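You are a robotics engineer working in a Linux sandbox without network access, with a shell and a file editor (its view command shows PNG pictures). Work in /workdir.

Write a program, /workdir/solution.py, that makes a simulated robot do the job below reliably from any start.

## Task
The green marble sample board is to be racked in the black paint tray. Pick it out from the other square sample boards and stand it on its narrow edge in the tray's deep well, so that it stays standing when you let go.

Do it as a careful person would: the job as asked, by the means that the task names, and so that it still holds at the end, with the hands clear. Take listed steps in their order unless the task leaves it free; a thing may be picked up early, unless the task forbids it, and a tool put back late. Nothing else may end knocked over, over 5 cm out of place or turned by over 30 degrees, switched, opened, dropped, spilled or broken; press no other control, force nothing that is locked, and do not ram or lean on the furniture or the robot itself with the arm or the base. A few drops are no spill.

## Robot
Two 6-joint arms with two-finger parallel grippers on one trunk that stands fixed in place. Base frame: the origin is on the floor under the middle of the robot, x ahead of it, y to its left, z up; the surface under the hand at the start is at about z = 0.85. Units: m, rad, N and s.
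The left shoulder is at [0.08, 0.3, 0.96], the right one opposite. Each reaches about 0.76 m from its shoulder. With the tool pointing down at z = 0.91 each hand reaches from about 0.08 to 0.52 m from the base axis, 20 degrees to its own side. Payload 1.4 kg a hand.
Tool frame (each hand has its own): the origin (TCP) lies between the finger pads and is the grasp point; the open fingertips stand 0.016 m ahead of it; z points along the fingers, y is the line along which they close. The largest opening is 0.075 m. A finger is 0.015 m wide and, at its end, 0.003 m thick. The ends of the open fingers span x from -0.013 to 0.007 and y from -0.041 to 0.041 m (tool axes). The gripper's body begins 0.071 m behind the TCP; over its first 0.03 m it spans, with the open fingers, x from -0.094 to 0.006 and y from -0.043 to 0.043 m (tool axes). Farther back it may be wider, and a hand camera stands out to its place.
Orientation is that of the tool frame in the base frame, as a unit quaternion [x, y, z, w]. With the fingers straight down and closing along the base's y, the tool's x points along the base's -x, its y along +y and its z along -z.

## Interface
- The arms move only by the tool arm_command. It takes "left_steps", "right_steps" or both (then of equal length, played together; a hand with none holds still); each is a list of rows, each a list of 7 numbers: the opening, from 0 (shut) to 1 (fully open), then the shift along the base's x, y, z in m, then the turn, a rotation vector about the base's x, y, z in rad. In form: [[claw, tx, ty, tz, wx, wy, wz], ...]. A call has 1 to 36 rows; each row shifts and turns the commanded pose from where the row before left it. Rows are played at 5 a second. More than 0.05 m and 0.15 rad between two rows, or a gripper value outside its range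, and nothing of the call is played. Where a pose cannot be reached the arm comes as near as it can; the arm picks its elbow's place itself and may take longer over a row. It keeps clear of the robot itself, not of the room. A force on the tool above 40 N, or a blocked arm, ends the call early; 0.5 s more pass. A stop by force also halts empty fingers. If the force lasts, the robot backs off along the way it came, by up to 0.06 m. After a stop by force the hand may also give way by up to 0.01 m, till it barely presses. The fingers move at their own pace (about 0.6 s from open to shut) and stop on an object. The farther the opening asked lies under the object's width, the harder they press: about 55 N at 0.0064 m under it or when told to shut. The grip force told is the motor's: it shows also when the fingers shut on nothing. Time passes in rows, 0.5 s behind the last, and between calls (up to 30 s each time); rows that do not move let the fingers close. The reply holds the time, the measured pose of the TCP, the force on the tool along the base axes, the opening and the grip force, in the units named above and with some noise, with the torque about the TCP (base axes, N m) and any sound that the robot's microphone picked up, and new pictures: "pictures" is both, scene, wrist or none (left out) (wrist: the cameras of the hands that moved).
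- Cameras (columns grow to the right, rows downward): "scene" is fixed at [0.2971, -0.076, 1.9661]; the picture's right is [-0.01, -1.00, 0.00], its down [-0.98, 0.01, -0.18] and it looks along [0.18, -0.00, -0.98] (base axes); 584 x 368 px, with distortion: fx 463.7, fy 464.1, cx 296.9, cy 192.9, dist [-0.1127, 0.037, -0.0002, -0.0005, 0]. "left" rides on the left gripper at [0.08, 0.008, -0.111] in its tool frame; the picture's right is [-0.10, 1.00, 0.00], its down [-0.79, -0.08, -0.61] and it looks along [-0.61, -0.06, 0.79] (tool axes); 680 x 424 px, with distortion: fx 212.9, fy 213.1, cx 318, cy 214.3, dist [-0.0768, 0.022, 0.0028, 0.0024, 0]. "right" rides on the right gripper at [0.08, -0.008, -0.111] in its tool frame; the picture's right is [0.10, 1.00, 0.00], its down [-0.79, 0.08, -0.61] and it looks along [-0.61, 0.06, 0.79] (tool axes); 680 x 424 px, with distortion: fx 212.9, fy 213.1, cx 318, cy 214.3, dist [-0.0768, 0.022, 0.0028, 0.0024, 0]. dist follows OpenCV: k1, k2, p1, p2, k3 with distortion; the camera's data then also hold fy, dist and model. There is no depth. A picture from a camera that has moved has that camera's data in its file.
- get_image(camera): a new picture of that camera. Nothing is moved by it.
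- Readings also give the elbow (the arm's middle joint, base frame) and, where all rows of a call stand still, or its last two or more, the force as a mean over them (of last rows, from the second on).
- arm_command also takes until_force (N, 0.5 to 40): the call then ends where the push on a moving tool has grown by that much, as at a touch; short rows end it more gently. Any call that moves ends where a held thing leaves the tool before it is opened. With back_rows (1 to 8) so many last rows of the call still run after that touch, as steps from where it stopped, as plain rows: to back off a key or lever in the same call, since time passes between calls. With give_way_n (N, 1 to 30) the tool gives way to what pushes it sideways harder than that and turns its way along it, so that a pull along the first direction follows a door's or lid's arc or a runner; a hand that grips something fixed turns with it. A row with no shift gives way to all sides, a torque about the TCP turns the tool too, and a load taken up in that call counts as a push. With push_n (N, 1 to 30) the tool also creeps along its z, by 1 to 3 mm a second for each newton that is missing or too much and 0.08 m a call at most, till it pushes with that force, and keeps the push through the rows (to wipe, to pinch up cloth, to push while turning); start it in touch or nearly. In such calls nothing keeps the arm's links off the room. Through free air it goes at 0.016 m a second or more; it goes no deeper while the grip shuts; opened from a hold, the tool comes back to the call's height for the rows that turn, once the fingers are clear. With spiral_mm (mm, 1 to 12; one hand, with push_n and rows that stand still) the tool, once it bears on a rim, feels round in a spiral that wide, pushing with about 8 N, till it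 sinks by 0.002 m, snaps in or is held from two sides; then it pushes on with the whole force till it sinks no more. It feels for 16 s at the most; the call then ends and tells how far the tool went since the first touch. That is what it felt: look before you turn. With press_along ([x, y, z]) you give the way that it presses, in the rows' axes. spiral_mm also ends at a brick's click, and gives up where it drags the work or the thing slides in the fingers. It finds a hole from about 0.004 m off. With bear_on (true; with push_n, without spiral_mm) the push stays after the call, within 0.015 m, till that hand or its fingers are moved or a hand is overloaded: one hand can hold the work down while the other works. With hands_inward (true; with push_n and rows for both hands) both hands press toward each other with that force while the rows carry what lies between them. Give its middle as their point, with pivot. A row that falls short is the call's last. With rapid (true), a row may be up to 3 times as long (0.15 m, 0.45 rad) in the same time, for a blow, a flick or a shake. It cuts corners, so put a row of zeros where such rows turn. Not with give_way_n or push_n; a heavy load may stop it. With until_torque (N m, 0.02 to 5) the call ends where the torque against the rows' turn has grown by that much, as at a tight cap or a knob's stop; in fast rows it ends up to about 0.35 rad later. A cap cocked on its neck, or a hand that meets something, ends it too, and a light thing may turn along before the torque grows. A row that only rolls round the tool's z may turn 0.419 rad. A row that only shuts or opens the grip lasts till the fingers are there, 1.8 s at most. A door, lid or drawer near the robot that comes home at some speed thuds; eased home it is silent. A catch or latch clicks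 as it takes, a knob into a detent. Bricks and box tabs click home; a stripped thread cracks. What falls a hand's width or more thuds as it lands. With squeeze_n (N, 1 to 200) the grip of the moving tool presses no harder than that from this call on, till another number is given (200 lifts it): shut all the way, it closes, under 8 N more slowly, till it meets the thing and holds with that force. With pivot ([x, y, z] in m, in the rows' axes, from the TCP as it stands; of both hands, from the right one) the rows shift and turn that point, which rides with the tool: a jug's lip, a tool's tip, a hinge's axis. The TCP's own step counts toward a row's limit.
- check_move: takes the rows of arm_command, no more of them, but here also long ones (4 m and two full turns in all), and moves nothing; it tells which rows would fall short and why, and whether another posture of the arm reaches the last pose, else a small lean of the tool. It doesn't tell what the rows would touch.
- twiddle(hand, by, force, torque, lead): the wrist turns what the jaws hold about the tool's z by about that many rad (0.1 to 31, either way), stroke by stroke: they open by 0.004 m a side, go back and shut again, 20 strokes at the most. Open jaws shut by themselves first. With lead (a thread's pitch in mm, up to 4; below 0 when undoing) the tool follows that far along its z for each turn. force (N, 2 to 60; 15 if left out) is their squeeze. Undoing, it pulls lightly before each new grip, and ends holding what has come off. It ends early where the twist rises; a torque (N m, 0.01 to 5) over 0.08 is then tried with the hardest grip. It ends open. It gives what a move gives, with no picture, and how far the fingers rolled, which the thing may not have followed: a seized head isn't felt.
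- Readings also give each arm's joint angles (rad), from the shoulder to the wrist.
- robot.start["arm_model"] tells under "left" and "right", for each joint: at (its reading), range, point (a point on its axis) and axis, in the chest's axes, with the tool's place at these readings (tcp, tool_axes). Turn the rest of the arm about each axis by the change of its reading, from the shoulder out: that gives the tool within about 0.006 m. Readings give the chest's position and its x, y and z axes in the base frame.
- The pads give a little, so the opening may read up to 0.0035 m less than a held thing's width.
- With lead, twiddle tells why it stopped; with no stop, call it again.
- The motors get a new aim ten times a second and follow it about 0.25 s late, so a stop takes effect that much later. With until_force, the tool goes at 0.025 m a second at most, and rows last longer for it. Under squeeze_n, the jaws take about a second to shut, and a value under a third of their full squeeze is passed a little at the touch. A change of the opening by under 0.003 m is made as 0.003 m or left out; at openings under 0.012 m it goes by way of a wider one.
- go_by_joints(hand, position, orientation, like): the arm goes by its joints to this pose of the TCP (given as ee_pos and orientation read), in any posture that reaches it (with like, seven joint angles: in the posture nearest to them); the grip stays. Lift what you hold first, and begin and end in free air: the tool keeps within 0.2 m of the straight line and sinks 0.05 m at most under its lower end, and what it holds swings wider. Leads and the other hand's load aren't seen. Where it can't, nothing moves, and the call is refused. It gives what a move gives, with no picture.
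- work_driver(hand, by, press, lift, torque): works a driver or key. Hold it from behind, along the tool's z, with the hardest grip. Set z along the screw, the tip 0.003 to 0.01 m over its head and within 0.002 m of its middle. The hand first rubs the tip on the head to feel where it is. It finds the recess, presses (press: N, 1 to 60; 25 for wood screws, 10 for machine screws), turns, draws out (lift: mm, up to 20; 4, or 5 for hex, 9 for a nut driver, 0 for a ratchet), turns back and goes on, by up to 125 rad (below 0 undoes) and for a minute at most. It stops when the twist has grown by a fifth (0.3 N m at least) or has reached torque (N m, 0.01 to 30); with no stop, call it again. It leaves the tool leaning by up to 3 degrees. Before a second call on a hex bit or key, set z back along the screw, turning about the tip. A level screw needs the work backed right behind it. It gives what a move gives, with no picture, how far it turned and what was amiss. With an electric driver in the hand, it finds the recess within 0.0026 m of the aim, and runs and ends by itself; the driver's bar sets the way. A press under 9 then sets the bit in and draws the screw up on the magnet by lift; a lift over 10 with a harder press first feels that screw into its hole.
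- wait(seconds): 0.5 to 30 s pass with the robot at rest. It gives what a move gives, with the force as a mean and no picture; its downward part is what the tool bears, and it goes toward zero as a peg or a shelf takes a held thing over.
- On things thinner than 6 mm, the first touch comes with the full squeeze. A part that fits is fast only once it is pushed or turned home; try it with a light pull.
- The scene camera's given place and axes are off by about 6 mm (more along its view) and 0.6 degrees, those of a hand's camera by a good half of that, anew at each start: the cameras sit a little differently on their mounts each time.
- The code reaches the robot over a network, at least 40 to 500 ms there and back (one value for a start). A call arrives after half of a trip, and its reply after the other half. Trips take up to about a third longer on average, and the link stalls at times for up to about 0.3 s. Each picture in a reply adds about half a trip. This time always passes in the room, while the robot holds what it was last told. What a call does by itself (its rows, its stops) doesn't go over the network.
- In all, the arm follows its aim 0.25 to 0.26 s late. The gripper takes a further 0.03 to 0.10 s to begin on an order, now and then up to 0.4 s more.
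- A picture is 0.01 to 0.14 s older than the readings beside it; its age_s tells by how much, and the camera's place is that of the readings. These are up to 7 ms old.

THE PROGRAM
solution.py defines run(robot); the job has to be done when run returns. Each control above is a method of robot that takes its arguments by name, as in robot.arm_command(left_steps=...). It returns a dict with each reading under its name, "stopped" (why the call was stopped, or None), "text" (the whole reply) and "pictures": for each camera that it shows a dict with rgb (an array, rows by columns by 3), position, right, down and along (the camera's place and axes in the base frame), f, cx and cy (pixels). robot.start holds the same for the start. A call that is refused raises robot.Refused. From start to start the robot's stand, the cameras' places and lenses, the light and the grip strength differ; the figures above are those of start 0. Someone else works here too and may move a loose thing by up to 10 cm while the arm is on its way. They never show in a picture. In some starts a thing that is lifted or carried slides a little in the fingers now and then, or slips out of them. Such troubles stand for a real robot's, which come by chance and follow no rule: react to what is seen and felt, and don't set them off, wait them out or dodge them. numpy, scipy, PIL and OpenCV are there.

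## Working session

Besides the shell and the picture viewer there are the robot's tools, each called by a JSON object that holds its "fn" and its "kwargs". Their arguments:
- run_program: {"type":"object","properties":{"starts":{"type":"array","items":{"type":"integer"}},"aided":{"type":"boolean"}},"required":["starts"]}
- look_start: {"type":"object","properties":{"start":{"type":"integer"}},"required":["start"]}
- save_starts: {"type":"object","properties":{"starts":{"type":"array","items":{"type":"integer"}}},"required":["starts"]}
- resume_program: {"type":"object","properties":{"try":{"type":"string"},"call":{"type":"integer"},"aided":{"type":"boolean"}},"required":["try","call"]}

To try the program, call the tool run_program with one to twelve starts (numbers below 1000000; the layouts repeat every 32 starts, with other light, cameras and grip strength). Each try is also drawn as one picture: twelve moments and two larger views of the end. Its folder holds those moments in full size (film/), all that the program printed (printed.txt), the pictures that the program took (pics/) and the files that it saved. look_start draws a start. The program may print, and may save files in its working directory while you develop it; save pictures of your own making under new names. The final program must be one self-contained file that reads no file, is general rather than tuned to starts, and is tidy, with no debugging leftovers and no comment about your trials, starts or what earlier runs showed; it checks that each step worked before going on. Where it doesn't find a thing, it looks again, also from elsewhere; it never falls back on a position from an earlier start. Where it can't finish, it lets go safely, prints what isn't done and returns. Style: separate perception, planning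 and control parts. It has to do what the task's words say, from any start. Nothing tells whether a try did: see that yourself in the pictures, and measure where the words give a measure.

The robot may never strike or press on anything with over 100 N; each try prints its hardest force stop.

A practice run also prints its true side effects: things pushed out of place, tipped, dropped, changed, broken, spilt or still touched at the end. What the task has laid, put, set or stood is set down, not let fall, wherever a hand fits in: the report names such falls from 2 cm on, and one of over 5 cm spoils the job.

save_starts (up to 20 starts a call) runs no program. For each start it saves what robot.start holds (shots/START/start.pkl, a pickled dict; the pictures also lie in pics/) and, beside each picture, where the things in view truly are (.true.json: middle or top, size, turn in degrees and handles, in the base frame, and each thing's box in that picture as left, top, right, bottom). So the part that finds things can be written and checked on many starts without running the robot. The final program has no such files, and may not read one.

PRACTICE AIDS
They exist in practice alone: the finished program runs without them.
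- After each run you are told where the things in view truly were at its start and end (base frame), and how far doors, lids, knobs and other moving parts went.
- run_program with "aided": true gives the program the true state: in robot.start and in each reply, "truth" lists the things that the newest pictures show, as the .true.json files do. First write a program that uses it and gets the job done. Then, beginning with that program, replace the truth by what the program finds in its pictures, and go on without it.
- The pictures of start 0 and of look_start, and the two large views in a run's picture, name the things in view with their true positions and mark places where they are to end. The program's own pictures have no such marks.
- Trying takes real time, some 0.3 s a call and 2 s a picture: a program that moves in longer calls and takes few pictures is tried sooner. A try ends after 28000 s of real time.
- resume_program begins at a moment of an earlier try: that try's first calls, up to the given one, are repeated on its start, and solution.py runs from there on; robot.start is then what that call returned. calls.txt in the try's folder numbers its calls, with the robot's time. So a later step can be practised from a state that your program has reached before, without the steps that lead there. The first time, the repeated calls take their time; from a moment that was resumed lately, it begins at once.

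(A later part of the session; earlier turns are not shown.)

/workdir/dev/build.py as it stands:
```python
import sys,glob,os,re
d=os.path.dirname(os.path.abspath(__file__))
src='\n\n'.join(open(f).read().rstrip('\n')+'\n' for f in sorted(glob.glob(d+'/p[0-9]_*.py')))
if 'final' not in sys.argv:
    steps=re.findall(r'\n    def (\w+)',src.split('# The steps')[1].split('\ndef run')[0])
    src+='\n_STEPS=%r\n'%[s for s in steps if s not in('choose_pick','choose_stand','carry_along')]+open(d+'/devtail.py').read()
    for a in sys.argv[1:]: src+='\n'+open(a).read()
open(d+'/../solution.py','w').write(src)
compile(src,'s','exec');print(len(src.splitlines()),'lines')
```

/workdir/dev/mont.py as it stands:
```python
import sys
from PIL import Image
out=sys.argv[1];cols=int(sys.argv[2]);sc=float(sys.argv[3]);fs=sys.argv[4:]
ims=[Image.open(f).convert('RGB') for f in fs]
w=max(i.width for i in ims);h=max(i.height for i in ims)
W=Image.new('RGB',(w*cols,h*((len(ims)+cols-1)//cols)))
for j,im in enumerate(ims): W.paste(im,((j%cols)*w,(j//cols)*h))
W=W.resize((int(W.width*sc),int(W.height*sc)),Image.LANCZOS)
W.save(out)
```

```bash
cd /workdir; python3 dev/summ.py 015 | cut -c1-260; grep -v "^      T" runs/015_start73/log.txt | cut -c1-175 | grep -v "get_image" | sed 's/ w0.*F/ F/'
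```

```text
015_start54 tips [[-27,-43,36],[-41,-49,-22]] depth [26, 30, 31, 31, 29] minshare 0.72
015_start55 tips [[-37,-41,40],[-50,-47,-18]] depth [29, 19, 26, 27, 28, 28] minshare 0.3 go_to_board#7:paint moved [56, 82, 0] yaw-90.0 carry#28:right hand out of reach, app
015_start70 tips [[-32,-41,37],[-46,-49,-21]] depth [29, 29, 27, 28, 28] minshare 0.7
015_start71 tips [[-30,-42,33],[-43,-50,-25]] depth [25, 24, 27, 25, 26] minshare 0.81 go_to_board#7:paint moved [-26, 95, 0] yaw-90.0
015_start72 tips [[-36,-38,40],[-49,-45,-18]] depth [29, 29, 28, 29, 29] minshare 0.8 go_to_board#10:right hand out of reach, app
015_start73 tips [[-34,-35,33],[-45,-44,-25]] depth [36, 29, 28, 27, 27] minshare 0.77
== withdraw
  #1 t2.2 l n8 cmd[ 0  1 90][0. 0. 0.] p[0.3061 0.2984 0.9696] F[-1.3, -0.2, -2.3] 
  #2 t4.5 r n8 cmd[ 1  0 90][0. 0. 0.] p[ 0.3035 -0.2991  0.9705] F[-1.5, 0.9, -1.5] 
== look_over_bench
  #3 t6.8 l n8 cmd[-26 121  20][ 0.3 -0.6  0.7] p[0.2802 0.4201 0.9913] F[-0.9, -1.3, -2.3] 
  #4 t9.1 r n8 cmd[ -24 -121   19][ 0.  -0.9 -0.5] p[ 0.2812 -0.421   0.9907] F[-1.3, 0.6, -1.1] 
    scene tray [ 557 -153  850]r[ 0.   0.  -0.1]
    scene board [460 250 895]r[0.  0.  0.5]
    racked False [-98 402  45] [ 0.  0. 90.]
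== approach_lying
== go_to_board
  #6 t10.8 r n1 cmd[0 0 0][0. 0. 0.] p[ 0.2813 -0.4211  0.9908] F[0.6, 0.0, -0.4] 
    pick ('[-41 -44  10]r[-96.5  45.  -35.2]', np.float64(0.03799999999999999))
  #7 t20.6 r n36 cmd[ 69 609   4][-32.3 -40.6  98.4] p[0.3521 0.1885 1.0001] F[0.5, 6.1, 1.5] 
  #8 t21.7 r n2 cmd[-19  17   0][ 0.2 -1.4  2.2] p[0.3305 0.2046 1.0013] F[0.1, -5.9, -0.4] 
    scene tray [ 557 -153  850]r[ 0.   0.  -0.1]
    scene board [460 250 895]r[0.  0.  0.4]
    fit board s0.02 share0.96 n119 e7 moved[ 7 -7 -8]r[ 1.2  1.6 -1.9]
    board [467 242 887]r[ 1.2  1.7 -1.5] tips [[-112, -29, 129], [-141, -37, 77]] sup ['[ 30  -1 -18]r[-0.   0.  13.9]', '[ 39   2 -36]r[ 0.  -0.  -1.3]']
  #11 t24.7 r n6 cmd[  7  -3 -77][  4.1 -16.7  -2.7] p[0.3394 0.2048 0.9294] F[-0.5, -2.5, 2.1] 
    fit board s0.006 share0.93 n151 e9 moved[2 6 0]r[ 0.5 -0.1  0.9]
    board [470 248 888]r[ 1.7  1.5 -0.7] tips [[-109, -37, 65], [-123, -39, 7]] sup ['[ 31  -2 -18]r[-0.   0.  13.7]', '[ 40   1 -36]r[0. 0. 0.]']
    pick ('[-47 -56  11]r[-96.5  45.  -35.2]', np.float64(0.03199999999999999))
== grip
  #13 t30.4 r n12 cmd[ 26 -11 -30][-0.2 -0.6 29.6] p[0.3607 0.1905 0.8913] F[-1.6, -4.0, 2.3] 
    fit board s0.006 share0.90 n134 e8 moved[ 3  2 -7]r[-0.4  1.7 -0.2]
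    board [472 250 880]r[ 1.3  3.3 -0.9] tips [[-97, -44, 32], [-105, -54, -27]] sup 
  #15 t32.2 r n3 cmd[24  5  4][0.7 2.6 0.3] p[0.3848 0.1953 0.8968] F[-1.4, -2.6, -0.3] 
  #16 t33.1 r n1 cmd[ 0  0 -2][ 0.1  0.5 -0.5] p[0.3861 0.1977 0.8995] F[-1.6, -3.5, 0.6] 
  #17 t34.0 r n1 cmd[-1 -2 -4][-0.5  0.2 -0.2] p[0.3853 0.198  0.8985] F[-0.5, -0.8, 2.4] 
    fit board s0.006 share0.95 n146 e8 moved[-1  2  0]r[ 0.2 -0.1 -0.1]
    board [471 252 881]r[ 1.5  3.1 -1. ] tips [[-71, -38, 40], [-81, -47, -18]] sup 
  #19 t35.3 r n1 cmd[-2 -1 -3][-0.4  0.1 -0.3] p[0.3844 0.1958 0.8944] F[-0.9, -2.8, 2.2] 
  #20 t36.2 r n1 cmd[-1  2  1][ 0.1 -0.3  0.3] p[0.384  0.196  0.8916] F[-0.3, -1.3, 2.3] 
  #21 t37.2 r n1 cmd[0 1 3][ 0.5 -0.3  0.3] p[0.3839 0.1961 0.8919] F[-0.6, -0.8, 0.7] 
    fit board s0.006 share0.89 n142 e8 moved[-2  2  0]r[ 0.1 -0.1  0.3]
    board [470 254 881]r[ 1.5  3.1 -0.7] tips [[-70, -42, 33], [-81, -51, -25]] sup 
  #23 t38.6 r n1 cmd[-2  3  3][ 0.5 -0.4  0.6] p[0.3821 0.1985 0.8949] F[-1.1, -0.7, -1.8] 
    fit board s0.006 share0.90 n140 e8 moved[0 0 0]r[-0. -0.  0.]
    board [469 254 881]r[ 1.5  3.  -0.7] tips [[-71, -39, 36], [-83, -48, -23]] sup 
  #25 t41.2 r n7 cmd[40  0 -2][-0.2 -0.1  0.2] p[0.4179 0.1998 0.8966] F[-3.8, -5.5, 1.6] 
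  #26 t42.1 r n1 cmd[ 4 -1 -3][-1.   0.6 -0.2] p[0.4213 0.1984 0.8926] F[-3.9, -4.7, 0.2] 
    fit board s0.006 share0.77 n95 e6 moved[ 2 -4  2]r[-0.3  0.3 -0.2]
    fit board s0.02 share0.77 n95 e6 moved[ 2 -4  2]r[-0.3  0.3 -0.2]
    board [471 250 883]r[ 1.2  3.4 -0.9] tips [[-34, -35, 33], [-45, -44, -25]] sup 
  #28 t44.2 r n2 cmd[0 0 0][0. 0. 0.] p[0.4255 0.2037 0.9125] F[-0.6, -1.4, 1.4] 
== lift
  #29 t46.1 r n6 cmd[ 0  0 60][0. 0. 0.] p[0.4231 0.1982 0.9332] F[-0.8, 0.2, -3.5] 
  #30 t47.4 r n3 cmd[2 6 9][ 5.5 -2.9 -0.5] p[0.4225 0.1996 0.9314] F[1.9, 3.9, -2.0] 
    fit board s0.012 share0.92 n55 e4 moved[-1  0 -1]r[ 0.2 -0.1  0.5]
    grasp [-49 -51   1]r[-83.9  39.3 -39.2] depth 0.0361 board [469 250 912]r[-7.7 14.3 -0.1]
== carry
    scene tray [ 557 -153  850]r[ 0.   0.  -0.1]
    stand [ 0 96 79]r[ 69.3  69.3 -69.3]
  #33 t51.7 r n13 cmd[  88 -128   30][-0.  0. -0.] p[0.5098 0.0725 0.9455] F[4.3, 4.0, -4.3] 
  #34 t54.8 r n12 cmd[ -15 -103   90][ 27.8  21.9 -35.5] p[ 0.4944 -0.0276  1.0386] F[-1.6, 0.1, -5.6] 
  #35 t58.1 r n12 cmd[ 11 -30  22][ 40.2  30.6 -43.3] p[ 0.5027 -0.0571  1.0866] F[-2.8, -1.1, -3.4] 
    scene tray [ 550 -149  850]r[ 0.   0.  -0.1]
    stand [ 0 96 79]r[ 69.3  69.3 -69.3]
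    fit board s0.012 share0.97 n58 e4 moved[ 4  6 -1]r[ 0.2  0.  -0.6]
    grasp [-52 -58   2]r[-84.2  38.7 -38.8] depth 0.0297 board [ 562  -63 1036]r[ 69.1  63.7 -72.7]
    fit tray_ s0.02 share1.00 n74 e3 moved[-5 -3  0]r[ 1.2  1.7 -2.5]
    tray True [ 545 -152  838]r[ 1.2  1.7 -2.6] board in tray [  7  94 196] tilts [-83.8   3.1   5.3] foot 0.1130
== lower
    stand [ 0 96 79]r[ 69.3  69.3 -69.3]
  #38 t60.9 r n5 cmd[ -6  -2 -59][5.5 2.8 0.6] p[ 0.4949 -0.06    1.017 ] F[6.8, 5.1, 0.6] 
    fit board s0.012 share0.98 n59 e4 moved[ 7 -2  0]r[ 0.1 -0.1 -4.4]
    grasp [-54 -60   2]r[-85.3  35.3 -35.4] depth 0.0281 board [548 -61 955]r[ 68.   73.5 -77.1]
    fit tray_ s0.006 share1.00 n89 e3 moved[1 1 2]r[ 0.1  0.2 -0.1]
    tray True [ 546 -151  840]r[ 1.2  1.9 -2.7] board in tray [ -6  93 113] tilts [-84.2  -5.7   1.2] foot 0.0268
  #40 t63.0 r n3 cmd[  0   2 -25][ 0.9 -5.8  0.4] p[ 0.494  -0.0604  0.9893] F[9.5, 5.5, 0.2] 
  #41 t63.9 r n1 cmd[1 3 3][-0.4 -0.6  0.4] p[ 0.493  -0.0589  0.9895] F[-0.9, -1.6, -4.2] 
  #42 t64.8 r n1 cmd[2 1 3][ 0.2 -0.4 -0.3] p[ 0.4953 -0.0576  0.9924] F[-5.2, -6.1, -8.0] 
    fit board s0.012 share1.00 n60 e4 moved[1 1 0]r[ 0.  -0.   1.2]
    grasp [-57 -61   2]r[-85.1  36.3 -36.3] depth 0.0277 board [556 -58 936]r[ 72.   69.1 -70.9]
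    fit tray_ s0.006 share1.00 n87 e3 moved[ 2  3 -1]r[0.3 0.1 0.5]
    tray True [ 548 -148  839]r[ 1.6  2.  -2.1] board in tray [ 1 94 94] tilts [-88.3   1.7   0.4] foot 0.0125
  #44 t67.4 r n7 cmd[  0   2 -25][0.4 1.7 0.5] p[ 0.4961 -0.0567  0.982 ] F[-4.7, -3.8, -3.4] 
    fit board s0.012 share1.00 n60 e4 moved[ 1 -1 -1]r[ 0.2  0.3 -0.2]
    grasp [-57 -60   3]r[-85.2  35.8 -36.4] depth 0.0272 board [555 -55 924]r[ 72.3  70.1 -70.8]
    fit tray_ s0.006 share1.00 n85 e3 moved[ 1 -2 -1]r[-0.   0.1 -0.2]
    tray True [ 549 -150  838]r[ 1.6  2.1 -2.4] board in tray [ 0 98 83] tilts [-88.6   1.3  -0.5] foot 0.0023
== release
  #46 t71.7 r n10 cmd[0 0 0][0. 0. 0.] p[ 0.5058 -0.051   0.9896] F[0.8, 1.0, -0.1] 
  #47 t73.5 r n5 cmd[-36  -1  35][0. 0. 0.] p[ 0.4735 -0.0506  1.0277] F[0.0, -0.7, -1.8] 
  #48 t75.8 r n8 cmd[-73 -11  42][-2.7  4.9  0.3] p[ 0.3991 -0.0628  1.0682] F[-3.7, -4.2, -3.4] 
== confirm
    fit board s0.006 share0.99 n113 e7 moved[ 8 -4  3]r[-0.6 -1.  -0.8]
    fit tray_ s0.006 share1.00 n106 e3 moved[-4 -3 -2]r[-0.6 -0.3 -0. ]
    racked True [ 1 98 78] [-89.7   0.3  -0. ]
  #50 wait {'seconds': 1.5}
```

View /workdir/runs/015_start71/film.png

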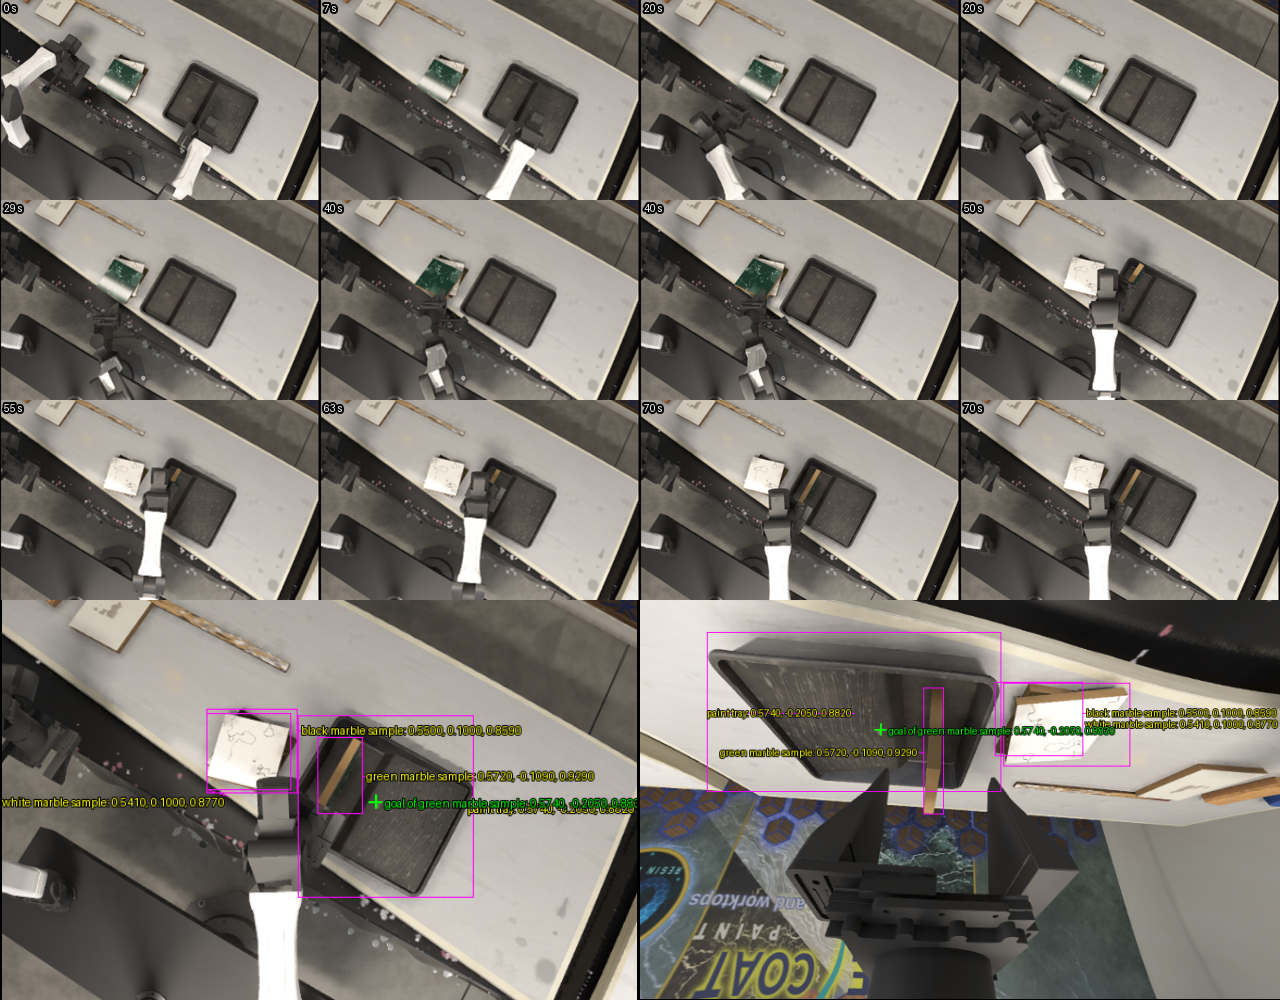

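```bash
cd /workdir; grep -v "^      T" runs/015_start55/log.txt | cut -c1-175 | sed 's/ w0.*F/ F/' | sed -n '/== lift/,/== release/p' | head -32; grep -c . runs/015_start55/calls.txt; ls runs/015_start55/pics/*right.png | tr '\n' ' '; python3 dev/mont.py /tmp/m.png 2 1 $(ls runs/015_start55/pics/*right.png | tail -7 | head -4)
```

```text
== lift
  #22 t37.5 r n6 cmd[ 0  0 60][0. 0. 0.] p[0.3942 0.0507 0.9752] F[0.5, 0.4, -7.6] 
  #23 t38.6 r n3 cmd[5 4 4][ 5.8 -3.3 -0.7] p[0.3986 0.0549 0.975 ] F[-1.7, -3.9, 0.2] 
  #24 get_image {'camera': 'right'}
    fit board s0.012 share0.96 n109 e7 moved[1 2 2]r[ 0.1 -0.3  1.5]
    grasp [-59 -55  -1]r[-80.   49.9 -49.4] depth 0.0293 board [454 112 967]r[-0.2  9.3  2.8]
== carry
  #25 get_image {'camera': 'scene'}
    scene tray [ 608 -209  850]r[0.  0.  0.3]
    stand [-33  96  85]r[ 63.4  71.  -57. ]
  #26 t42.3 r n12 cmd[120 -94  45][-0.  0. -0.] p[ 0.5172 -0.0385  0.999 ] F[0.2, 1.5, -7.5] 
  #27 t45.3 r n12 cmd[-14 -71  80][ 25.8  23.8 -24.8] p[ 0.5029 -0.1051  1.0913] F[1.6, 1.7, -4.0] 
  #28 t48.3 r n12 cmd[  7 -20  27][ 36.7  34.6 -29.9] p[ 0.5124 -0.1258  1.1505] F[-5.8, -3.2, -8.1]  right hand out of reach, approached as far as the arm can
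  #29 get_image {'camera': 'scene'}
    scene tray [ 608 -209  850]r[0.  0.  0.3]
    stand [-33  96  85]r[ 63.4  71.  -57. ]
  #30 get_image {'camera': 'right'}
    fit board s0.012 share0.96 n110 e7 moved[-1 12 -2]r[0.5 0.4 1.9]
    grasp [-60 -65   1]r[-79.5  50.8 -51.4] depth 0.0197 board [ 593 -114 1117]r[ 67.9  56.2 -48. ]
    fit tray_ s0.02 share1.00 n87 e3 moved[53 18 45]r[  4.8 -11.9  -0.8]
    tray True [ 661 -191  931]r[  4.8 -11.9  -0.5] board in tray [-29  92 189] tilts [-79.    7.8   7.7] foot 0.1002
== lower
    stand [-18  96  85]r[ 71.6  65.6 -65.6]
  #31 t51.5 r n8 cmd[ 23  15 -40][10.2  4.5 -9.1] p[ 0.5398 -0.109   1.1047] F[-3.0, -1.6, -4.8] 
  #32 get_image {'camera': 'right'}
    fit board s0.012 share0.89 n102 e6 moved[-1 -9  1]r[-0.4 -0.2 -1.8]
    grasp [-57 -58   0]r[-79.9  49.7 -49.6] depth 0.0269 board [ 610 -106 1065]r[ 79.   61.1 -56.2]
    fit tray_ s0.006 share0.30 n28 e1 moved[-1  9 -9]r[1.6 3.1 2.1]
    fit tray_ s0.02 share1.00 n94 e3 moved[-26 -12 -31]r[-2.4  4.8  0.1]
    tray True [ 641 -200  894]r[ 2.4 -7.1 -0.4] board in tray [-11 101 169] tilts [-82.    7.8  -2. ] foot 0.0801
  #33 t54.2 r n7 cmd[  3   0 -66][-1.9  2.8 -0.4] p[ 0.531  -0.1132  1.0193] F[14.1, 6.9, 3.4] 
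  #34 t55.4 r n3 cmd[12  4 20][ 1.5 -5.2 -0. ] p[ 0.5422 -0.1092  1.0337] F[2.7, 1.6, -1.6] 
48
runs/015_start55/pics/000_right.png runs/015_start55/pics/011_right.png runs/015_start55/pics/013_right.png runs/015_start55/pics/016_right.png runs/015_start55/pics/020_right.png runs/015_start55/pics/024_right.png runs/015_start55/pics/029_right.png runs/015_start55/pics/036_right.png runs/015_start55/pics/038_right.png runs/015_start55/pics/043_right.png runs/015_start55/pics/048_right.png runs/015_start55/pics/050_right.png runs/015_start55/pics/055_right.png 
```

View /tmp/m.png

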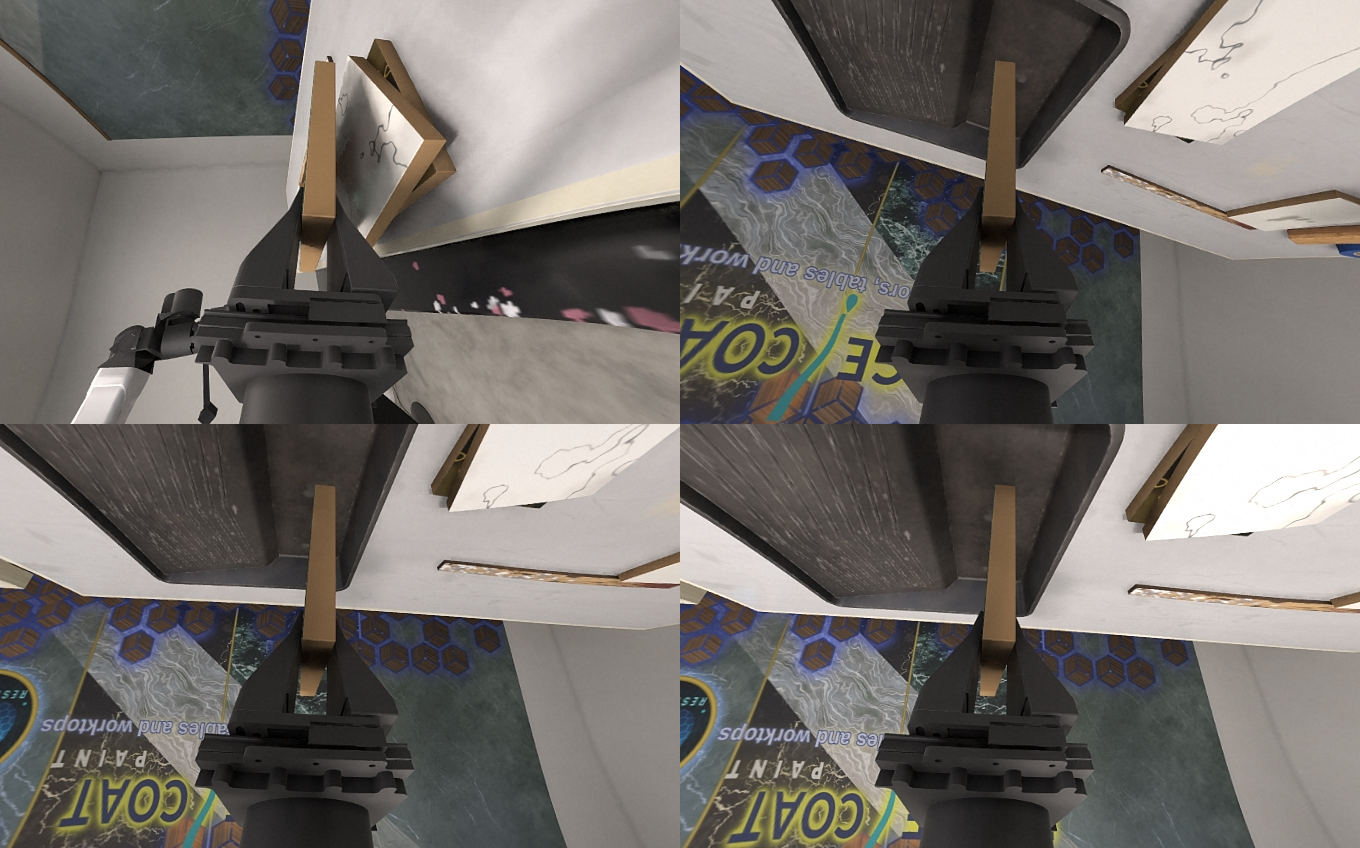

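```bash
cd /workdir/dev; python3 build.py final
```

```text
1345 lines
```

{"fn": "run_program", "kwargs": {"starts": [100,101,102,103]}}

```text
start 100: the program ran to its end; ended at 64 s after 40 calls; force stops 0; side effects: none; picture: runs/016_start100/film.png
truly, at the start (base frame, m): green marble sample middle [0.46, 0.1, 0.895], turned -90.0 degrees; paint tray middle [0.55, -0.3, 0.882], turned -90.0 degrees; white marble sample middle [0.49, 0.1, 0.877], turned -75.0 degrees; black marble sample middle [0.5, 0.1, 0.859], turned -90.0 degrees; long stirring stick middle [0.72, 0.4, 0.854], turned -90.0 degrees; rough sample board middle [0.63, 0.59, 0.859], turned -90.0 degrees
truly, at the end (base frame, m): green marble sample middle [0.548, -0.205, 0.929], turned 180.0 degrees; paint tray middle [0.55, -0.3, 0.882], turned -90.0 degrees; white marble sample middle [0.492, 0.1, 0.877], turned -74.0 degrees; black marble sample middle [0.5, 0.1, 0.859], turned -90.0 degrees; rough sample board middle [0.63, 0.59, 0.859], turned -90.0 degrees
Done: the green board stands on its edge in the tray's well.

start 101: the program ran to its end; ended at 67 s after 40 calls; force stops 0; side effects: none; picture: runs/016_start101/film.png
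truly, at the start (base frame, m): green marble sample middle [0.41, 0.1, 0.895], turned -90.0 degrees; paint tray middle [0.5, -0.3, 0.882], turned -90.0 degrees; white marble sample middle [0.44, 0.1, 0.877], turned -75.0 degrees; black marble sample middle [0.45, 0.1, 0.859], turned -90.0 degrees; long stirring stick middle [0.67, 0.4, 0.854], turned -90.0 degrees; rough sample board middle [0.58, 0.59, 0.859], turned -90.0 degrees
truly, at the end (base frame, m): green marble sample middle [0.492, -0.207, 0.929], turned 180.0 degrees; paint tray middle [0.5, -0.3, 0.882], turned -90.0 degrees; rough sample board middle [0.58, 0.59, 0.859], turned -90.0 degrees; white marble sample middle [0.44, 0.1, 0.877], turned -75.0 degrees; black marble sample middle [0.45, 0.1, 0.859], turned -90.0 degrees; long stirring stick middle [0.67, 0.4, 0.854], turned -90.0 degrees
Done: the green board stands on its edge in the tray's well.

start 102: the program ran to its end; ended at 66 s after 41 calls; force stops 0; side effects: none; picture: runs/016_start102/film.png
truly, at the start (base frame, m): green marble sample middle [0.41, 0.15, 0.895], turned -90.0 degrees; paint tray middle [0.5, -0.25, 0.882], turned -90.0 degrees; white marble sample middle [0.44, 0.15, 0.877], turned -75.0 degrees; black marble sample middle [0.45, 0.15, 0.859], turned -90.0 degrees; long stirring stick middle [0.67, 0.45, 0.854], turned -90.0 degrees; rough sample board middle [0.58, 0.64, 0.859], turned -90.0 degrees
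truly, at the end (base frame, m): green marble sample middle [0.495, -0.152, 0.929], turned 180.0 degrees; paint tray middle [0.5, -0.25, 0.882], turned -90.0 degrees; white marble sample middle [0.44, 0.15, 0.877], turned -75.0 degrees; black marble sample middle [0.45, 0.15, 0.859], turned -90.0 degrees; rough sample board middle [0.58, 0.64, 0.859], turned -90.0 degrees; long stirring stick middle [0.67, 0.45, 0.854], turned -90.0 degrees
Done: the green board stands on its edge in the tray's well.

start 103: the program ran to its end; ended at 70 s after 40 calls; force stops 0; side effects: none; picture: runs/016_start103/film.png
truly, at the start (base frame, m): green marble sample middle [0.51, 0.1, 0.895], turned -90.0 degrees; paint tray middle [0.6, -0.3, 0.882], turned -90.0 degrees; white marble sample middle [0.54, 0.1, 0.877], turned -75.0 degrees; black marble sample middle [0.55, 0.1, 0.859], turned -90.0 degrees; long stirring stick middle [0.77, 0.4, 0.854], turned -90.0 degrees; rough sample board middle [0.68, 0.59, 0.859], turned -90.0 degrees
truly, at the end (base frame, m): green marble sample middle [0.602, -0.206, 0.929], turned -180.0 degrees; paint tray middle [0.6, -0.3, 0.882], turned -90.0 degrees; white marble sample middle [0.54, 0.1, 0.877], turned -75.0 degrees; black marble sample middle [0.55, 0.1, 0.859], turned -90.0 degrees
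Done: the green board stands on its edge in the tray's well.
```

```bash
cd /workdir/dev; python3 build.py
```

```text
1419 lines
```

{"fn": "run_program", "kwargs": {"starts": [104,105,106,107,108,109,110,111,112,113,114,115], "aided": true}}

```text
start 104: the program ran to its end; ended at 129 s after 66 calls; force stops 0; side effects: paint tray was pushed out of place; picture: runs/017_start104/film.png
truly, at the start (base frame, m): green marble sample middle [0.41, 0.2, 0.895], turned -90.0 degrees; paint tray middle [0.5, -0.2, 0.882], turned -90.0 degrees; white marble sample middle [0.44, 0.2, 0.877], turned -75.0 degrees; black marble sample middle [0.45, 0.2, 0.859], turned -90.0 degrees; long stirring stick middle [0.67, 0.5, 0.854], turned -90.0 degrees; rough sample board middle [0.58, 0.69, 0.859], turned -90.0 degrees
truly, at the end (base frame, m): green marble sample middle [0.437, -0.038, 0.859], turned -99.0 degrees; paint tray middle [0.507, -0.307, 0.882], turned -87.0 degrees; white marble sample middle [0.44, 0.2, 0.877], turned -75.0 degrees; black marble sample middle [0.45, 0.2, 0.859], turned -90.0 degrees; long stirring stick middle [0.67, 0.5, 0.854], turned -90.0 degrees; rough sample board middle [0.58, 0.69, 0.859], turned -90.0 degrees
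Attempt 1: a move was stopped in row 12 (right hand): the held thing left the tool; the commanded pose is now the measured one.
Attempt 2: no edge of the green board can be gripped.
Attempt 3: no edge of the green board can be gripped.
Attempt 4: no edge of the green board can be gripped.
Attempt 5: no edge of the green board can be gripped.
Not done: the green board has not been stood in the tray's well.

start 105: the program ran to its end; ended at 73 s after 43 calls; force stops 0; side effects: none; picture: runs/017_start105/film.png
truly, at the start (base frame, m): green marble sample middle [0.46, 0.25, 0.895], turned -90.0 degrees; paint tray middle [0.55, -0.15, 0.882], turned -90.0 degrees; white marble sample middle [0.49, 0.25, 0.877], turned -75.0 degrees; black marble sample middle [0.5, 0.25, 0.859], turned -90.0 degrees
truly, at the end (base frame, m): green marble sample middle [0.522, -0.053, 0.929], turned -180.0 degrees; paint tray middle [0.55, -0.15, 0.882], turned -90.0 degrees; white marble sample middle [0.49, 0.25, 0.877], turned -75.0 degrees; black marble sample middle [0.5, 0.25, 0.859], turned -90.0 degrees
Done: the green board stands on its edge in the tray's well.

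start 106: the program ran to its end; ended at 77 s after 47 calls; force stops 0; side effects: none; picture: runs/017_start106/film.png
truly, at the start (base frame, m): green marble sample middle [0.46, 0.15, 0.895], turned -90.0 degrees; paint tray middle [0.55, -0.25, 0.882], turned -90.0 degrees; white marble sample middle [0.49, 0.15, 0.877], turned -75.0 degrees; black marble sample middle [0.5, 0.15, 0.859], turned -90.0 degrees; long stirring stick middle [0.72, 0.45, 0.854], turned -90.0 degrees; rough sample board middle [0.63, 0.64, 0.859], turned -90.0 degrees
truly, at the end (base frame, m): green marble sample middle [0.554, -0.152, 0.929], turned 179.0 degrees; paint tray middle [0.554, -0.249, 0.882], turned -91.0 degrees; white marble sample middle [0.49, 0.15, 0.877], turned -75.0 degrees; black marble sample middle [0.5, 0.15, 0.859], turned -90.0 degrees; rough sample board middle [0.63, 0.64, 0.859], turned -90.0 degrees
Done: the green board stands on its edge in the tray's well.

start 107: the program ran to its end; ended at 76 s after 42 calls; force stops 0; side effects: none; picture: runs/017_start107/film.png
truly, at the start (base frame, m): green marble sample middle [0.46, 0.1, 0.895], turned -90.0 degrees; paint tray middle [0.55, -0.3, 0.882], turned -90.0 degrees; white marble sample middle [0.49, 0.1, 0.877], turned -75.0 degrees; black marble sample middle [0.5, 0.1, 0.859], turned -90.0 degrees; long stirring stick middle [0.72, 0.4, 0.854], turned -90.0 degrees; rough sample board middle [0.63, 0.59, 0.859], turned -90.0 degrees
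truly, at the end (base frame, m): green marble sample middle [0.55, -0.206, 0.929], turned -180.0 degrees; paint tray middle [0.55, -0.3, 0.882], turned -90.0 degrees; white marble sample middle [0.49, 0.1, 0.877], turned -75.0 degrees; black marble sample middle [0.5, 0.1, 0.859], turned -90.0 degrees; rough sample board middle [0.63, 0.59, 0.859], turned -90.0 degrees
Done: the green board stands on its edge in the tray's well.

start 108: the program ran to its end; ended at 80 s after 47 calls; force stops 0; side effects: none; picture: runs/017_start108/film.png
truly, at the start (base frame, m): green marble sample middle [0.41, 0.1, 0.895], turned -90.0 degrees; paint tray middle [0.5, -0.3, 0.882], turned -90.0 degrees; white marble sample middle [0.44, 0.1, 0.877], turned -75.0 degrees; black marble sample middle [0.45, 0.1, 0.859], turned -90.0 degrees; long stirring stick middle [0.67, 0.4, 0.854], turned -90.0 degrees; rough sample board middle [0.58, 0.59, 0.859], turned -90.0 degrees
truly, at the end (base frame, m): green marble sample middle [0.577, -0.257, 0.929], turned -180.0 degrees; paint tray middle [0.576, -0.354, 0.882], turned -90.0 degrees; white marble sample middle [0.443, 0.101, 0.877], turned -74.0 degrees; rough sample board middle [0.58, 0.59, 0.859], turned -90.0 degrees; black marble sample middle [0.45, 0.1, 0.859], turned -90.0 degrees; long stirring stick middle [0.67, 0.4, 0.854], turned -90.0 degrees
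Done: the green board stands on its edge in the tray's well.

start 109: the program ran to its end; ended at 73 s after 44 calls; force stops 0; side effects: none; picture: runs/017_start109/film.png
truly, at the start (base frame, m): green marble sample middle [0.41, 0.15, 0.895], turned -90.0 degrees; paint tray middle [0.5, -0.25, 0.882], turned -90.0 degrees; white marble sample middle [0.44, 0.15, 0.877], turned -75.0 degrees; black marble sample middle [0.45, 0.15, 0.859], turned -90.0 degrees; long stirring stick middle [0.67, 0.45, 0.854], turned -90.0 degrees; rough sample board middle [0.58, 0.64, 0.859], turned -90.0 degrees
truly, at the end (base frame, m): green marble sample middle [0.498, -0.249, 0.929], turned -180.0 degrees; paint tray middle [0.488, -0.348, 0.882], turned -90.0 degrees; white marble sample middle [0.44, 0.15, 0.877], turned -75.0 degrees; black marble sample middle [0.45, 0.15, 0.859], turned -90.0 degrees; rough sample board middle [0.58, 0.64, 0.859], turned -90.0 degrees; long stirring stick middle [0.67, 0.45, 0.854], turned -90.0 degrees
Done: the green board stands on its edge in the tray's well.

start 110: the program ran to its end; ended at 74 s after 47 calls; force stops 0; side effects: none; picture: runs/017_start110/film.png
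truly, at the start (base frame, m): green marble sample middle [0.46, 0.25, 0.895], turned -90.0 degrees; paint tray middle [0.55, -0.15, 0.882], turned -90.0 degrees; white marble sample middle [0.49, 0.25, 0.877], turned -75.0 degrees; black marble sample middle [0.5, 0.25, 0.859], turned -90.0 degrees
truly, at the end (base frame, m): green marble sample middle [0.559, -0.052, 0.929], turned 180.0 degrees; paint tray middle [0.55, -0.15, 0.882], turned -90.0 degrees; white marble sample middle [0.491, 0.25, 0.877], turned -75.0 degrees; black marble sample middle [0.5, 0.25, 0.859], turned -90.0 degrees
Done: the green board stands on its edge in the tray's well.

start 111: the program ran to its end; ended at 80 s after 43 calls; force stops 0; side effects: none; picture: runs/017_start111/film.png
truly, at the start (base frame, m): green marble sample middle [0.46, 0.15, 0.895], turned -90.0 degrees; paint tray middle [0.55, -0.25, 0.882], turned -90.0 degrees; white marble sample middle [0.49, 0.15, 0.877], turned -75.0 degrees; black marble sample middle [0.5, 0.15, 0.859], turned -90.0 degrees; long stirring stick middle [0.72, 0.45, 0.854], turned -90.0 degrees; rough sample board middle [0.63, 0.64, 0.859], turned -90.0 degrees
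truly, at the end (base frame, m): green marble sample middle [0.549, -0.154, 0.929], turned 179.0 degrees; paint tray middle [0.552, -0.249, 0.882], turned -90.0 degrees; white marble sample middle [0.495, 0.151, 0.877], turned -73.0 degrees; black marble sample middle [0.5, 0.15, 0.859], turned -90.0 degrees; rough sample board middle [0.63, 0.64, 0.859], turned -90.0 degrees
Done: the green board stands on its edge in the tray's well.

start 112: the program ran to its end; ended at 75 s after 44 calls; force stops 0; side effects: none; picture: runs/017_start112/film.png
truly, at the start (base frame, m): green marble sample middle [0.46, 0.1, 0.895], turned -90.0 degrees; paint tray middle [0.55, -0.3, 0.882], turned -90.0 degrees; white marble sample middle [0.49, 0.1, 0.877], turned -75.0 degrees; black marble sample middle [0.5, 0.1, 0.859], turned -90.0 degrees; long stirring stick middle [0.72, 0.4, 0.854], turned -90.0 degrees; rough sample board middle [0.63, 0.59, 0.859], turned -90.0 degrees
truly, at the end (base frame, m): green marble sample middle [0.552, -0.201, 0.929], turned -180.0 degrees; paint tray middle [0.55, -0.3, 0.882], turned -90.0 degrees; white marble sample middle [0.49, 0.1, 0.877], turned -75.0 degrees; black marble sample middle [0.5, 0.1, 0.859], turned -90.0 degrees; rough sample board middle [0.63, 0.59, 0.859], turned -90.0 degrees
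Done: the green board stands on its edge in the tray's well.

start 113: the program ran to its end; ended at 69 s after 41 calls; force stops 0; side effects: none; picture: runs/017_start113/film.png
truly, at the start (base frame, m): green marble sample middle [0.41, 0.1, 0.895], turned -90.0 degrees; paint tray middle [0.5, -0.3, 0.882], turned -90.0 degrees; white marble sample middle [0.44, 0.1, 0.877], turned -75.0 degrees; black marble sample middle [0.45, 0.1, 0.859], turned -90.0 degrees; long stirring stick middle [0.67, 0.4, 0.854], turned -90.0 degrees; rough sample board middle [0.58, 0.59, 0.859], turned -90.0 degrees
truly, at the end (base frame, m): green marble sample middle [0.472, -0.289, 0.929], turned 180.0 degrees; paint tray middle [0.476, -0.382, 0.882], turned -90.0 degrees; rough sample board middle [0.58, 0.59, 0.859], turned -90.0 degrees; white marble sample middle [0.441, 0.1, 0.877], turned -75.0 degrees; black marble sample middle [0.45, 0.1, 0.859], turned -90.0 degrees; long stirring stick middle [0.67, 0.4, 0.854], turned -90.0 degrees
Done: the green board stands on its edge in the tray's well.

start 114: the program ran to its end; ended at 81 s after 48 calls; force stops 0; side effects: none; picture: runs/017_start114/film.png
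truly, at the start (base frame, m): green marble sample middle [0.41, 0.15, 0.895], turned -90.0 degrees; paint tray middle [0.5, -0.25, 0.882], turned -90.0 degrees; white marble sample middle [0.44, 0.15, 0.877], turned -75.0 degrees; black marble sample middle [0.45, 0.15, 0.859], turned -90.0 degrees; long stirring stick middle [0.67, 0.45, 0.854], turned -90.0 degrees; rough sample board middle [0.58, 0.64, 0.859], turned -90.0 degrees
truly, at the end (base frame, m): green marble sample middle [0.496, -0.057, 0.929], turned 180.0 degrees; paint tray middle [0.497, -0.156, 0.882], turned -90.0 degrees; white marble sample middle [0.44, 0.15, 0.877], turned -75.0 degrees; black marble sample middle [0.45, 0.15, 0.859], turned -90.0 degrees; rough sample board middle [0.58, 0.64, 0.859], turned -90.0 degrees; long stirring stick middle [0.67, 0.45, 0.854], turned -90.0 degrees
Done: the green board stands on its edge in the tray's well.

start 115: the program ran to its end; ended at 71 s after 43 calls; force stops 0; side effects: none; picture: runs/017_start115/film.png
truly, at the start (base frame, m): green marble sample middle [0.46, 0.15, 0.895], turned -90.0 degrees; paint tray middle [0.55, -0.25, 0.882], turned -90.0 degrees; white marble sample middle [0.49, 0.15, 0.877], turned -75.0 degrees; black marble sample middle [0.5, 0.15, 0.859], turned -90.0 degrees; long stirring stick middle [0.72, 0.45, 0.854], turned -90.0 degrees; rough sample board middle [0.63, 0.64, 0.859], turned -90.0 degrees
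truly, at the end (base frame, m): green marble sample middle [0.551, -0.154, 0.929], turned 179.0 degrees; paint tray middle [0.551, -0.25, 0.882], turned -90.0 degrees; white marble sample middle [0.49, 0.15, 0.877], turned -75.0 degrees; black marble sample middle [0.5, 0.15, 0.859], turned -90.0 degrees; rough sample board middle [0.63, 0.64, 0.859], turned -90.0 degrees
Done: the green board stands on its edge in the tray's well.
```

```bash
cd /workdir; python3 dev/summ.py 017 | cut -c1-260
```

```text
017_start104 tips [[-29,-42,36],[-43,-46,-22]] depth [29] minshare 0.21 go_to_board#7:right hand out of reach, app go_to_board#10:right hand out of reach, app carry#31:stopped in row 12 (right han carry#31:paint moved [4, -75, 0] yaw-88.0 carry#31:!! setback a
017_start105 tips [[-34,-41,37],[-47,-48,-22]] depth [30, 30, 29, 29, 25] minshare 0.76 go_to_board#8:right hand out of reach, app carry#27:right hand out of reach, app
017_start106 tips [[-33,-41,37],[-47,-48,-21]] depth [30, 23, 20, 19, 19, 19, 19, 19] minshare 0.87
017_start107 tips [[-30,-43,36],[-43,-50,-22]] depth [29, 28, 28, 27, 27] minshare 0.82
017_start108 tips [[-32,-42,35],[-45,-49,-23]] depth [28, 28, 28, 28, 29] minshare 0.65 go_to_board#7:paint moved [76, -54, 0] yaw-90.0
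017_start109 tips [[-38,-41,40],[-51,-48,-19]] depth [26, 28, 28, 28, 27] minshare 0.75 go_to_board#7:paint moved [-13, -98, 0] yaw-90.0
017_start110 tips [[-29,-41,36],[-42,-48,-22]] depth [27, 27, 26, 30, 29, 30] minshare 0.87 carry#27:right hand out of reach, app
017_start111 tips [[-38,-39,37],[-48,-48,-21]] depth [23, 33, 32, 30, 29] minshare 0.64
017_start112 tips [[-35,-43,38],[-49,-49,-20]] depth [29, 24, 25, 25, 24] minshare 0.82
017_start113 tips [[-31,-32,37],[-45,-37,-21]] depth [33, 27, 27, 27, 28] minshare 0.77 go_to_board#7:paint moved [-24, -82, 0] yaw-90.0
017_start114 tips [[-36,-42,37],[-50,-49,-21]] depth [29, 29, 29, 29, 29] minshare 0.71 go_to_board#7:paint moved [-3, 94, 0] yaw-90.0
017_start115 tips [[-35,-40,40],[-46,-48,-18]] depth [27, 26, 26, 26, 25] minshare 0.71
```

```bash
cd /workdir; cut -c1-200 runs/017_start104/log.txt | sed 's/ w0.*F/ F/' | sed -n '/== lift/,/no edge/p'; grep -v "^      T" runs/017_start106/log.txt | cut -c1-150 | grep "grasp\|==\|tray True" | tail -22; grep -A3 "out of reach" runs/017_start105/log.txt | cut -c1-170 | head -8
```

```text
== lift
  #26 t40.8 r n6 cmd[ 0  0 60][0. 0. 0.] p[0.3556 0.1437 0.9551] F[0.8, 3.5, -5.8] 
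      T green [0.415, 0.2, 0.921] -88.0 16 [0.886, 0.957]
  #27 t42.0 r n3 cmd[1 3 6][ 5.6 -2.2 -0.9] p[0.3565 0.1479 0.9648] F[1.8, 1.8, -1.3] 
      T green [0.416, 0.206, 0.936] -88.0 13 [0.908, 0.965]
  #28 get_image {'camera': 'right'}
    fit board s0.012 share0.95 n108 e7 moved[3 3 2]r[ 0.4 -0.2  1.4]
    grasp [-53 -54  -2]r[-77.3  55.9 -56.1] depth 0.0292 board [406 204 955]r[ 1.2 13.6  2.5]
== carry
  #29 get_image {'camera': 'scene'}
    scene tray [ 491 -205  850]r[0.  0.  0.2]
    stand [-18  96  79]r[ 69.3  69.3 -69.3]
  #30 t45.2 r n10 cmd[  67 -130   20][0. 0. 0.] p[0.4198 0.0165 0.9736] F[3.0, 5.7, -4.9] 
      T green [0.49, 0.072, 0.938] -94.0 17 [0.902, 0.974]
  #31 t48.1 r n12 cmd[ -16 -102   84][ 29.3  20.7 -29.1] p[ 0.4085 -0.0749  1.0791] F[0.0, 0.0, -2.6] stopped in row 12 (right hand): the held thing left the tool; the commanded pose is now the m
      T green [0.435, -0.031, 0.893] -101.0 25 [0.85, 0.935]
      T paint [0.504, -0.275, 0.882] -88.0 0 [0.85, 0.915]
!! setback a move was stopped in row 12 (right hand): the held thing left the tool; the commanded pose is now the measured one
== withdraw
  #32 t50.2 r n8 cmd[-82  -2  36][0. 0. 0.] p[ 0.3273 -0.0756  1.1078] F[2.8, -0.1, -4.1] 
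      T green [0.437, -0.038, 0.859] -99.0 0 [0.85, 0.868]
      T paint [0.507, -0.307, 0.882] -87.0 0 [0.85, 0.915]
== look_over_bench
  #33 t51.6 l n4 cmd[ 2  2 -5][-0.2  0.   0. ] p[0.2793 0.4254 0.9934] F[-0.2, -0.2, 1.3] 
  #34 t56.0 r n19 cmd[ -47 -344 -118][ 22.6  54.2 -59. ] p[ 0.2783 -0.4209  0.9967] F[-2.3, 1.4, -2.0] 
  #35 get_image {'camera': 'scene'}
    scene tray [ 498 -311  850]r[0.  0.  3.7]
    fit board s0.008 share0.25 n39 e3 moved[6 0 2]r[-0.  -0.2 -0.1]
    fit board s0.008 share0.22 n35 e3 moved[ 6  0 -2]r[-0.   0.2  0.1]
    scene standing None
    scene board [415 -54 895]r[ 0.   0.  -8.6]
    racked False [-66 262  45] [ 0.  0. 90.]
== approach_lying
== go_to_board
  #36 t58.2 r n1 cmd[0 0 0][0. 0. 0.] p[ 0.2788 -0.4206  0.9966] F[-0.1, 0.5, -1.3] 
    pick ('[-44 -42  10]r[-89.3  62.5 -48.8]', np.float64(0.03799999999999999))
  #37 t65.3 r n21 cmd[  0 345  -2][-46.9 -31.7  79.1] p[ 0.2782 -0.0779  0.9951] F[1.0, -2.8, 0.4] 
  #38 get_image {'camera': 'scene'}
    scene tray [ 506 -311  850]r[0.  0.  3.6]
    scene board [415 -54 895]r[ 0.   0.  -8.6]
  #39 get_image {'camera': 'right'}
    fit board s0.02 share0.97 n85 e6 moved[ -3  14 -33]r[-1.2  0.9 -0.8]
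    fit board s0.02 share0.98 n86 e6 moved[-1 14  2]r[-1.   0.6 -0.6]
    fit board s0.02 share0.97 n85 e6 moved[ -1   9 -19]r[-15.3   0.   -0.8]
    fit board s0.02 share0.97 n85 e6 moved[  3  11 -23]r[ -7.6 -11.9  -0.9]
    fit board s0.02 share0.97 n85 e6 moved[  2  16 -20]r[  6.6 -11.1  -0.8]
    fit board s0.02 share0.98 n86 e6 moved[ -2  17 -12]r[13.1  1.5 -0.6]
    fit board s0.02 share0.98 n86 e6 moved[ -6  16 -19]r[ 5.4 13.5 -0.5]
    fit board s0.02 share0.98 n86 e6 moved[ -6  11 -23]r[-8.8 12.7 -0.6]
    board [421 -31 863]r[ 2.7  1.7 -8.9] tips [[-112, -63, 153], [-133, -62, 97]] sup ['[-25 230  19]r[ 0.8 -0.8 23.3]', '[-12 237   2]r[ 0.9 -0.7  9.6]']
    pick None
!! setback no edge of the green board can be gripped
== go_to_board
== grip
== lift
    grasp [-55 -55  -4]r[-80.9  47.6 -47.4] depth 0.0302 board [461 154 937]r[-5.2 12.6  0.9]
== carry
    grasp [-57 -63  -2]r[-83.4  40.8 -41. ] depth 0.0237 board [ 561 -165 1050]r[ 69.6  65.8 -74.9]
    tray True [ 551 -253  856]r[ 0.2 -0.2 -0.7] board in tray [  9  89 194] tilts [-86.4  -1.3   3.4] foot 0.1128
== lower
    grasp [-58 -67  -2]r[-83.8  39.9 -39.9] depth 0.0206 board [ 551 -160  977]r[ 68.8  70.5 -72.6]
    tray True [ 551 -253  856]r[ 0.3 -0.2 -0.6] board in tray [ -1  93 121] tilts [-86.9  -3.1   0.6] foot 0.0376
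    grasp [-58 -68  -2]r[-84.   39.7 -39.6] depth 0.0197 board [ 552 -157  950]r[ 70.1  69.5 -69.4]
    tray True [ 551 -250  856]r[ 0.4 -0.2 -0.3] board in tray [ 2 94 93] tilts [-89.7  -0.2  -0.2] foot 0.0136
    grasp [-58 -68  -2]r[-83.9  39.7 -39.5] depth 0.0197 board [ 558 -154  943]r[ 71.6  68.1 -66.9]
    tray True [ 553 -250  855]r[ 0.5 -0.1 -0.7] board in tray [ 4 96 87] tilts [-87.3   2.6  -0.8] foot 0.0048
    grasp [-58 -68  -2]r[-83.9  39.7 -39.5] depth 0.0199 board [ 559 -154  942]r[ 71.1  68.1 -67.5]
    tray True [ 553 -250  855]r[ 0.4  0.  -0.7] board in tray [ 4 97 87] tilts [-87.8   2.2  -0.4] foot 0.0051
    grasp [-58 -68  -2]r[-83.9  39.5 -39.2] depth 0.0197 board [ 560 -154  941]r[ 71.   68.3 -69. ]
    tray True [ 553 -249  855]r[ 0.5  0.2 -0.6] board in tray [ 5 96 85] tilts [-88.7   1.3  -0.1] foot 0.0046
    grasp [-58 -68  -2]r[-83.9  39.6 -39.2] depth 0.0195 board [ 560 -154  940]r[ 70.8  68.3 -69. ]
    tray True [ 553 -250  854]r[ 0.5  0.3 -0.6] board in tray [ 5 96 85] tilts [-88.7   1.3   0.1] foot 0.0045
== release
== confirm
  #8 t22.2 r n3 cmd[-40  37   0][ 0.1 -2.8  3. ] p[0.3229 0.1982 0.9981] w0.06 F[0.0, -6.8, -0.6]  right hand out of reach, approached as far as the arm can
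  #9 get_image {'camera': 'scene'}
    scene tray [ 543 -144  850]r[ 0.   0.  -0.3]
    scene board [455 257 895]r[ 0.   0.  -0.6]
--
  #27 t51.8 r n12 cmd[  7 -27  23][ 39.4  28.9 -39.8] p[ 0.4785 -0.0534  1.0911] w0.0177 F[-1.1, -0.6, -0.8]  right hand out of reach, approached as far as the arm can
      T green [0.528, -0.049, 1.051] -177.0 84 [0.962, 1.14]
  #28 get_image {'camera': 'scene'}
```

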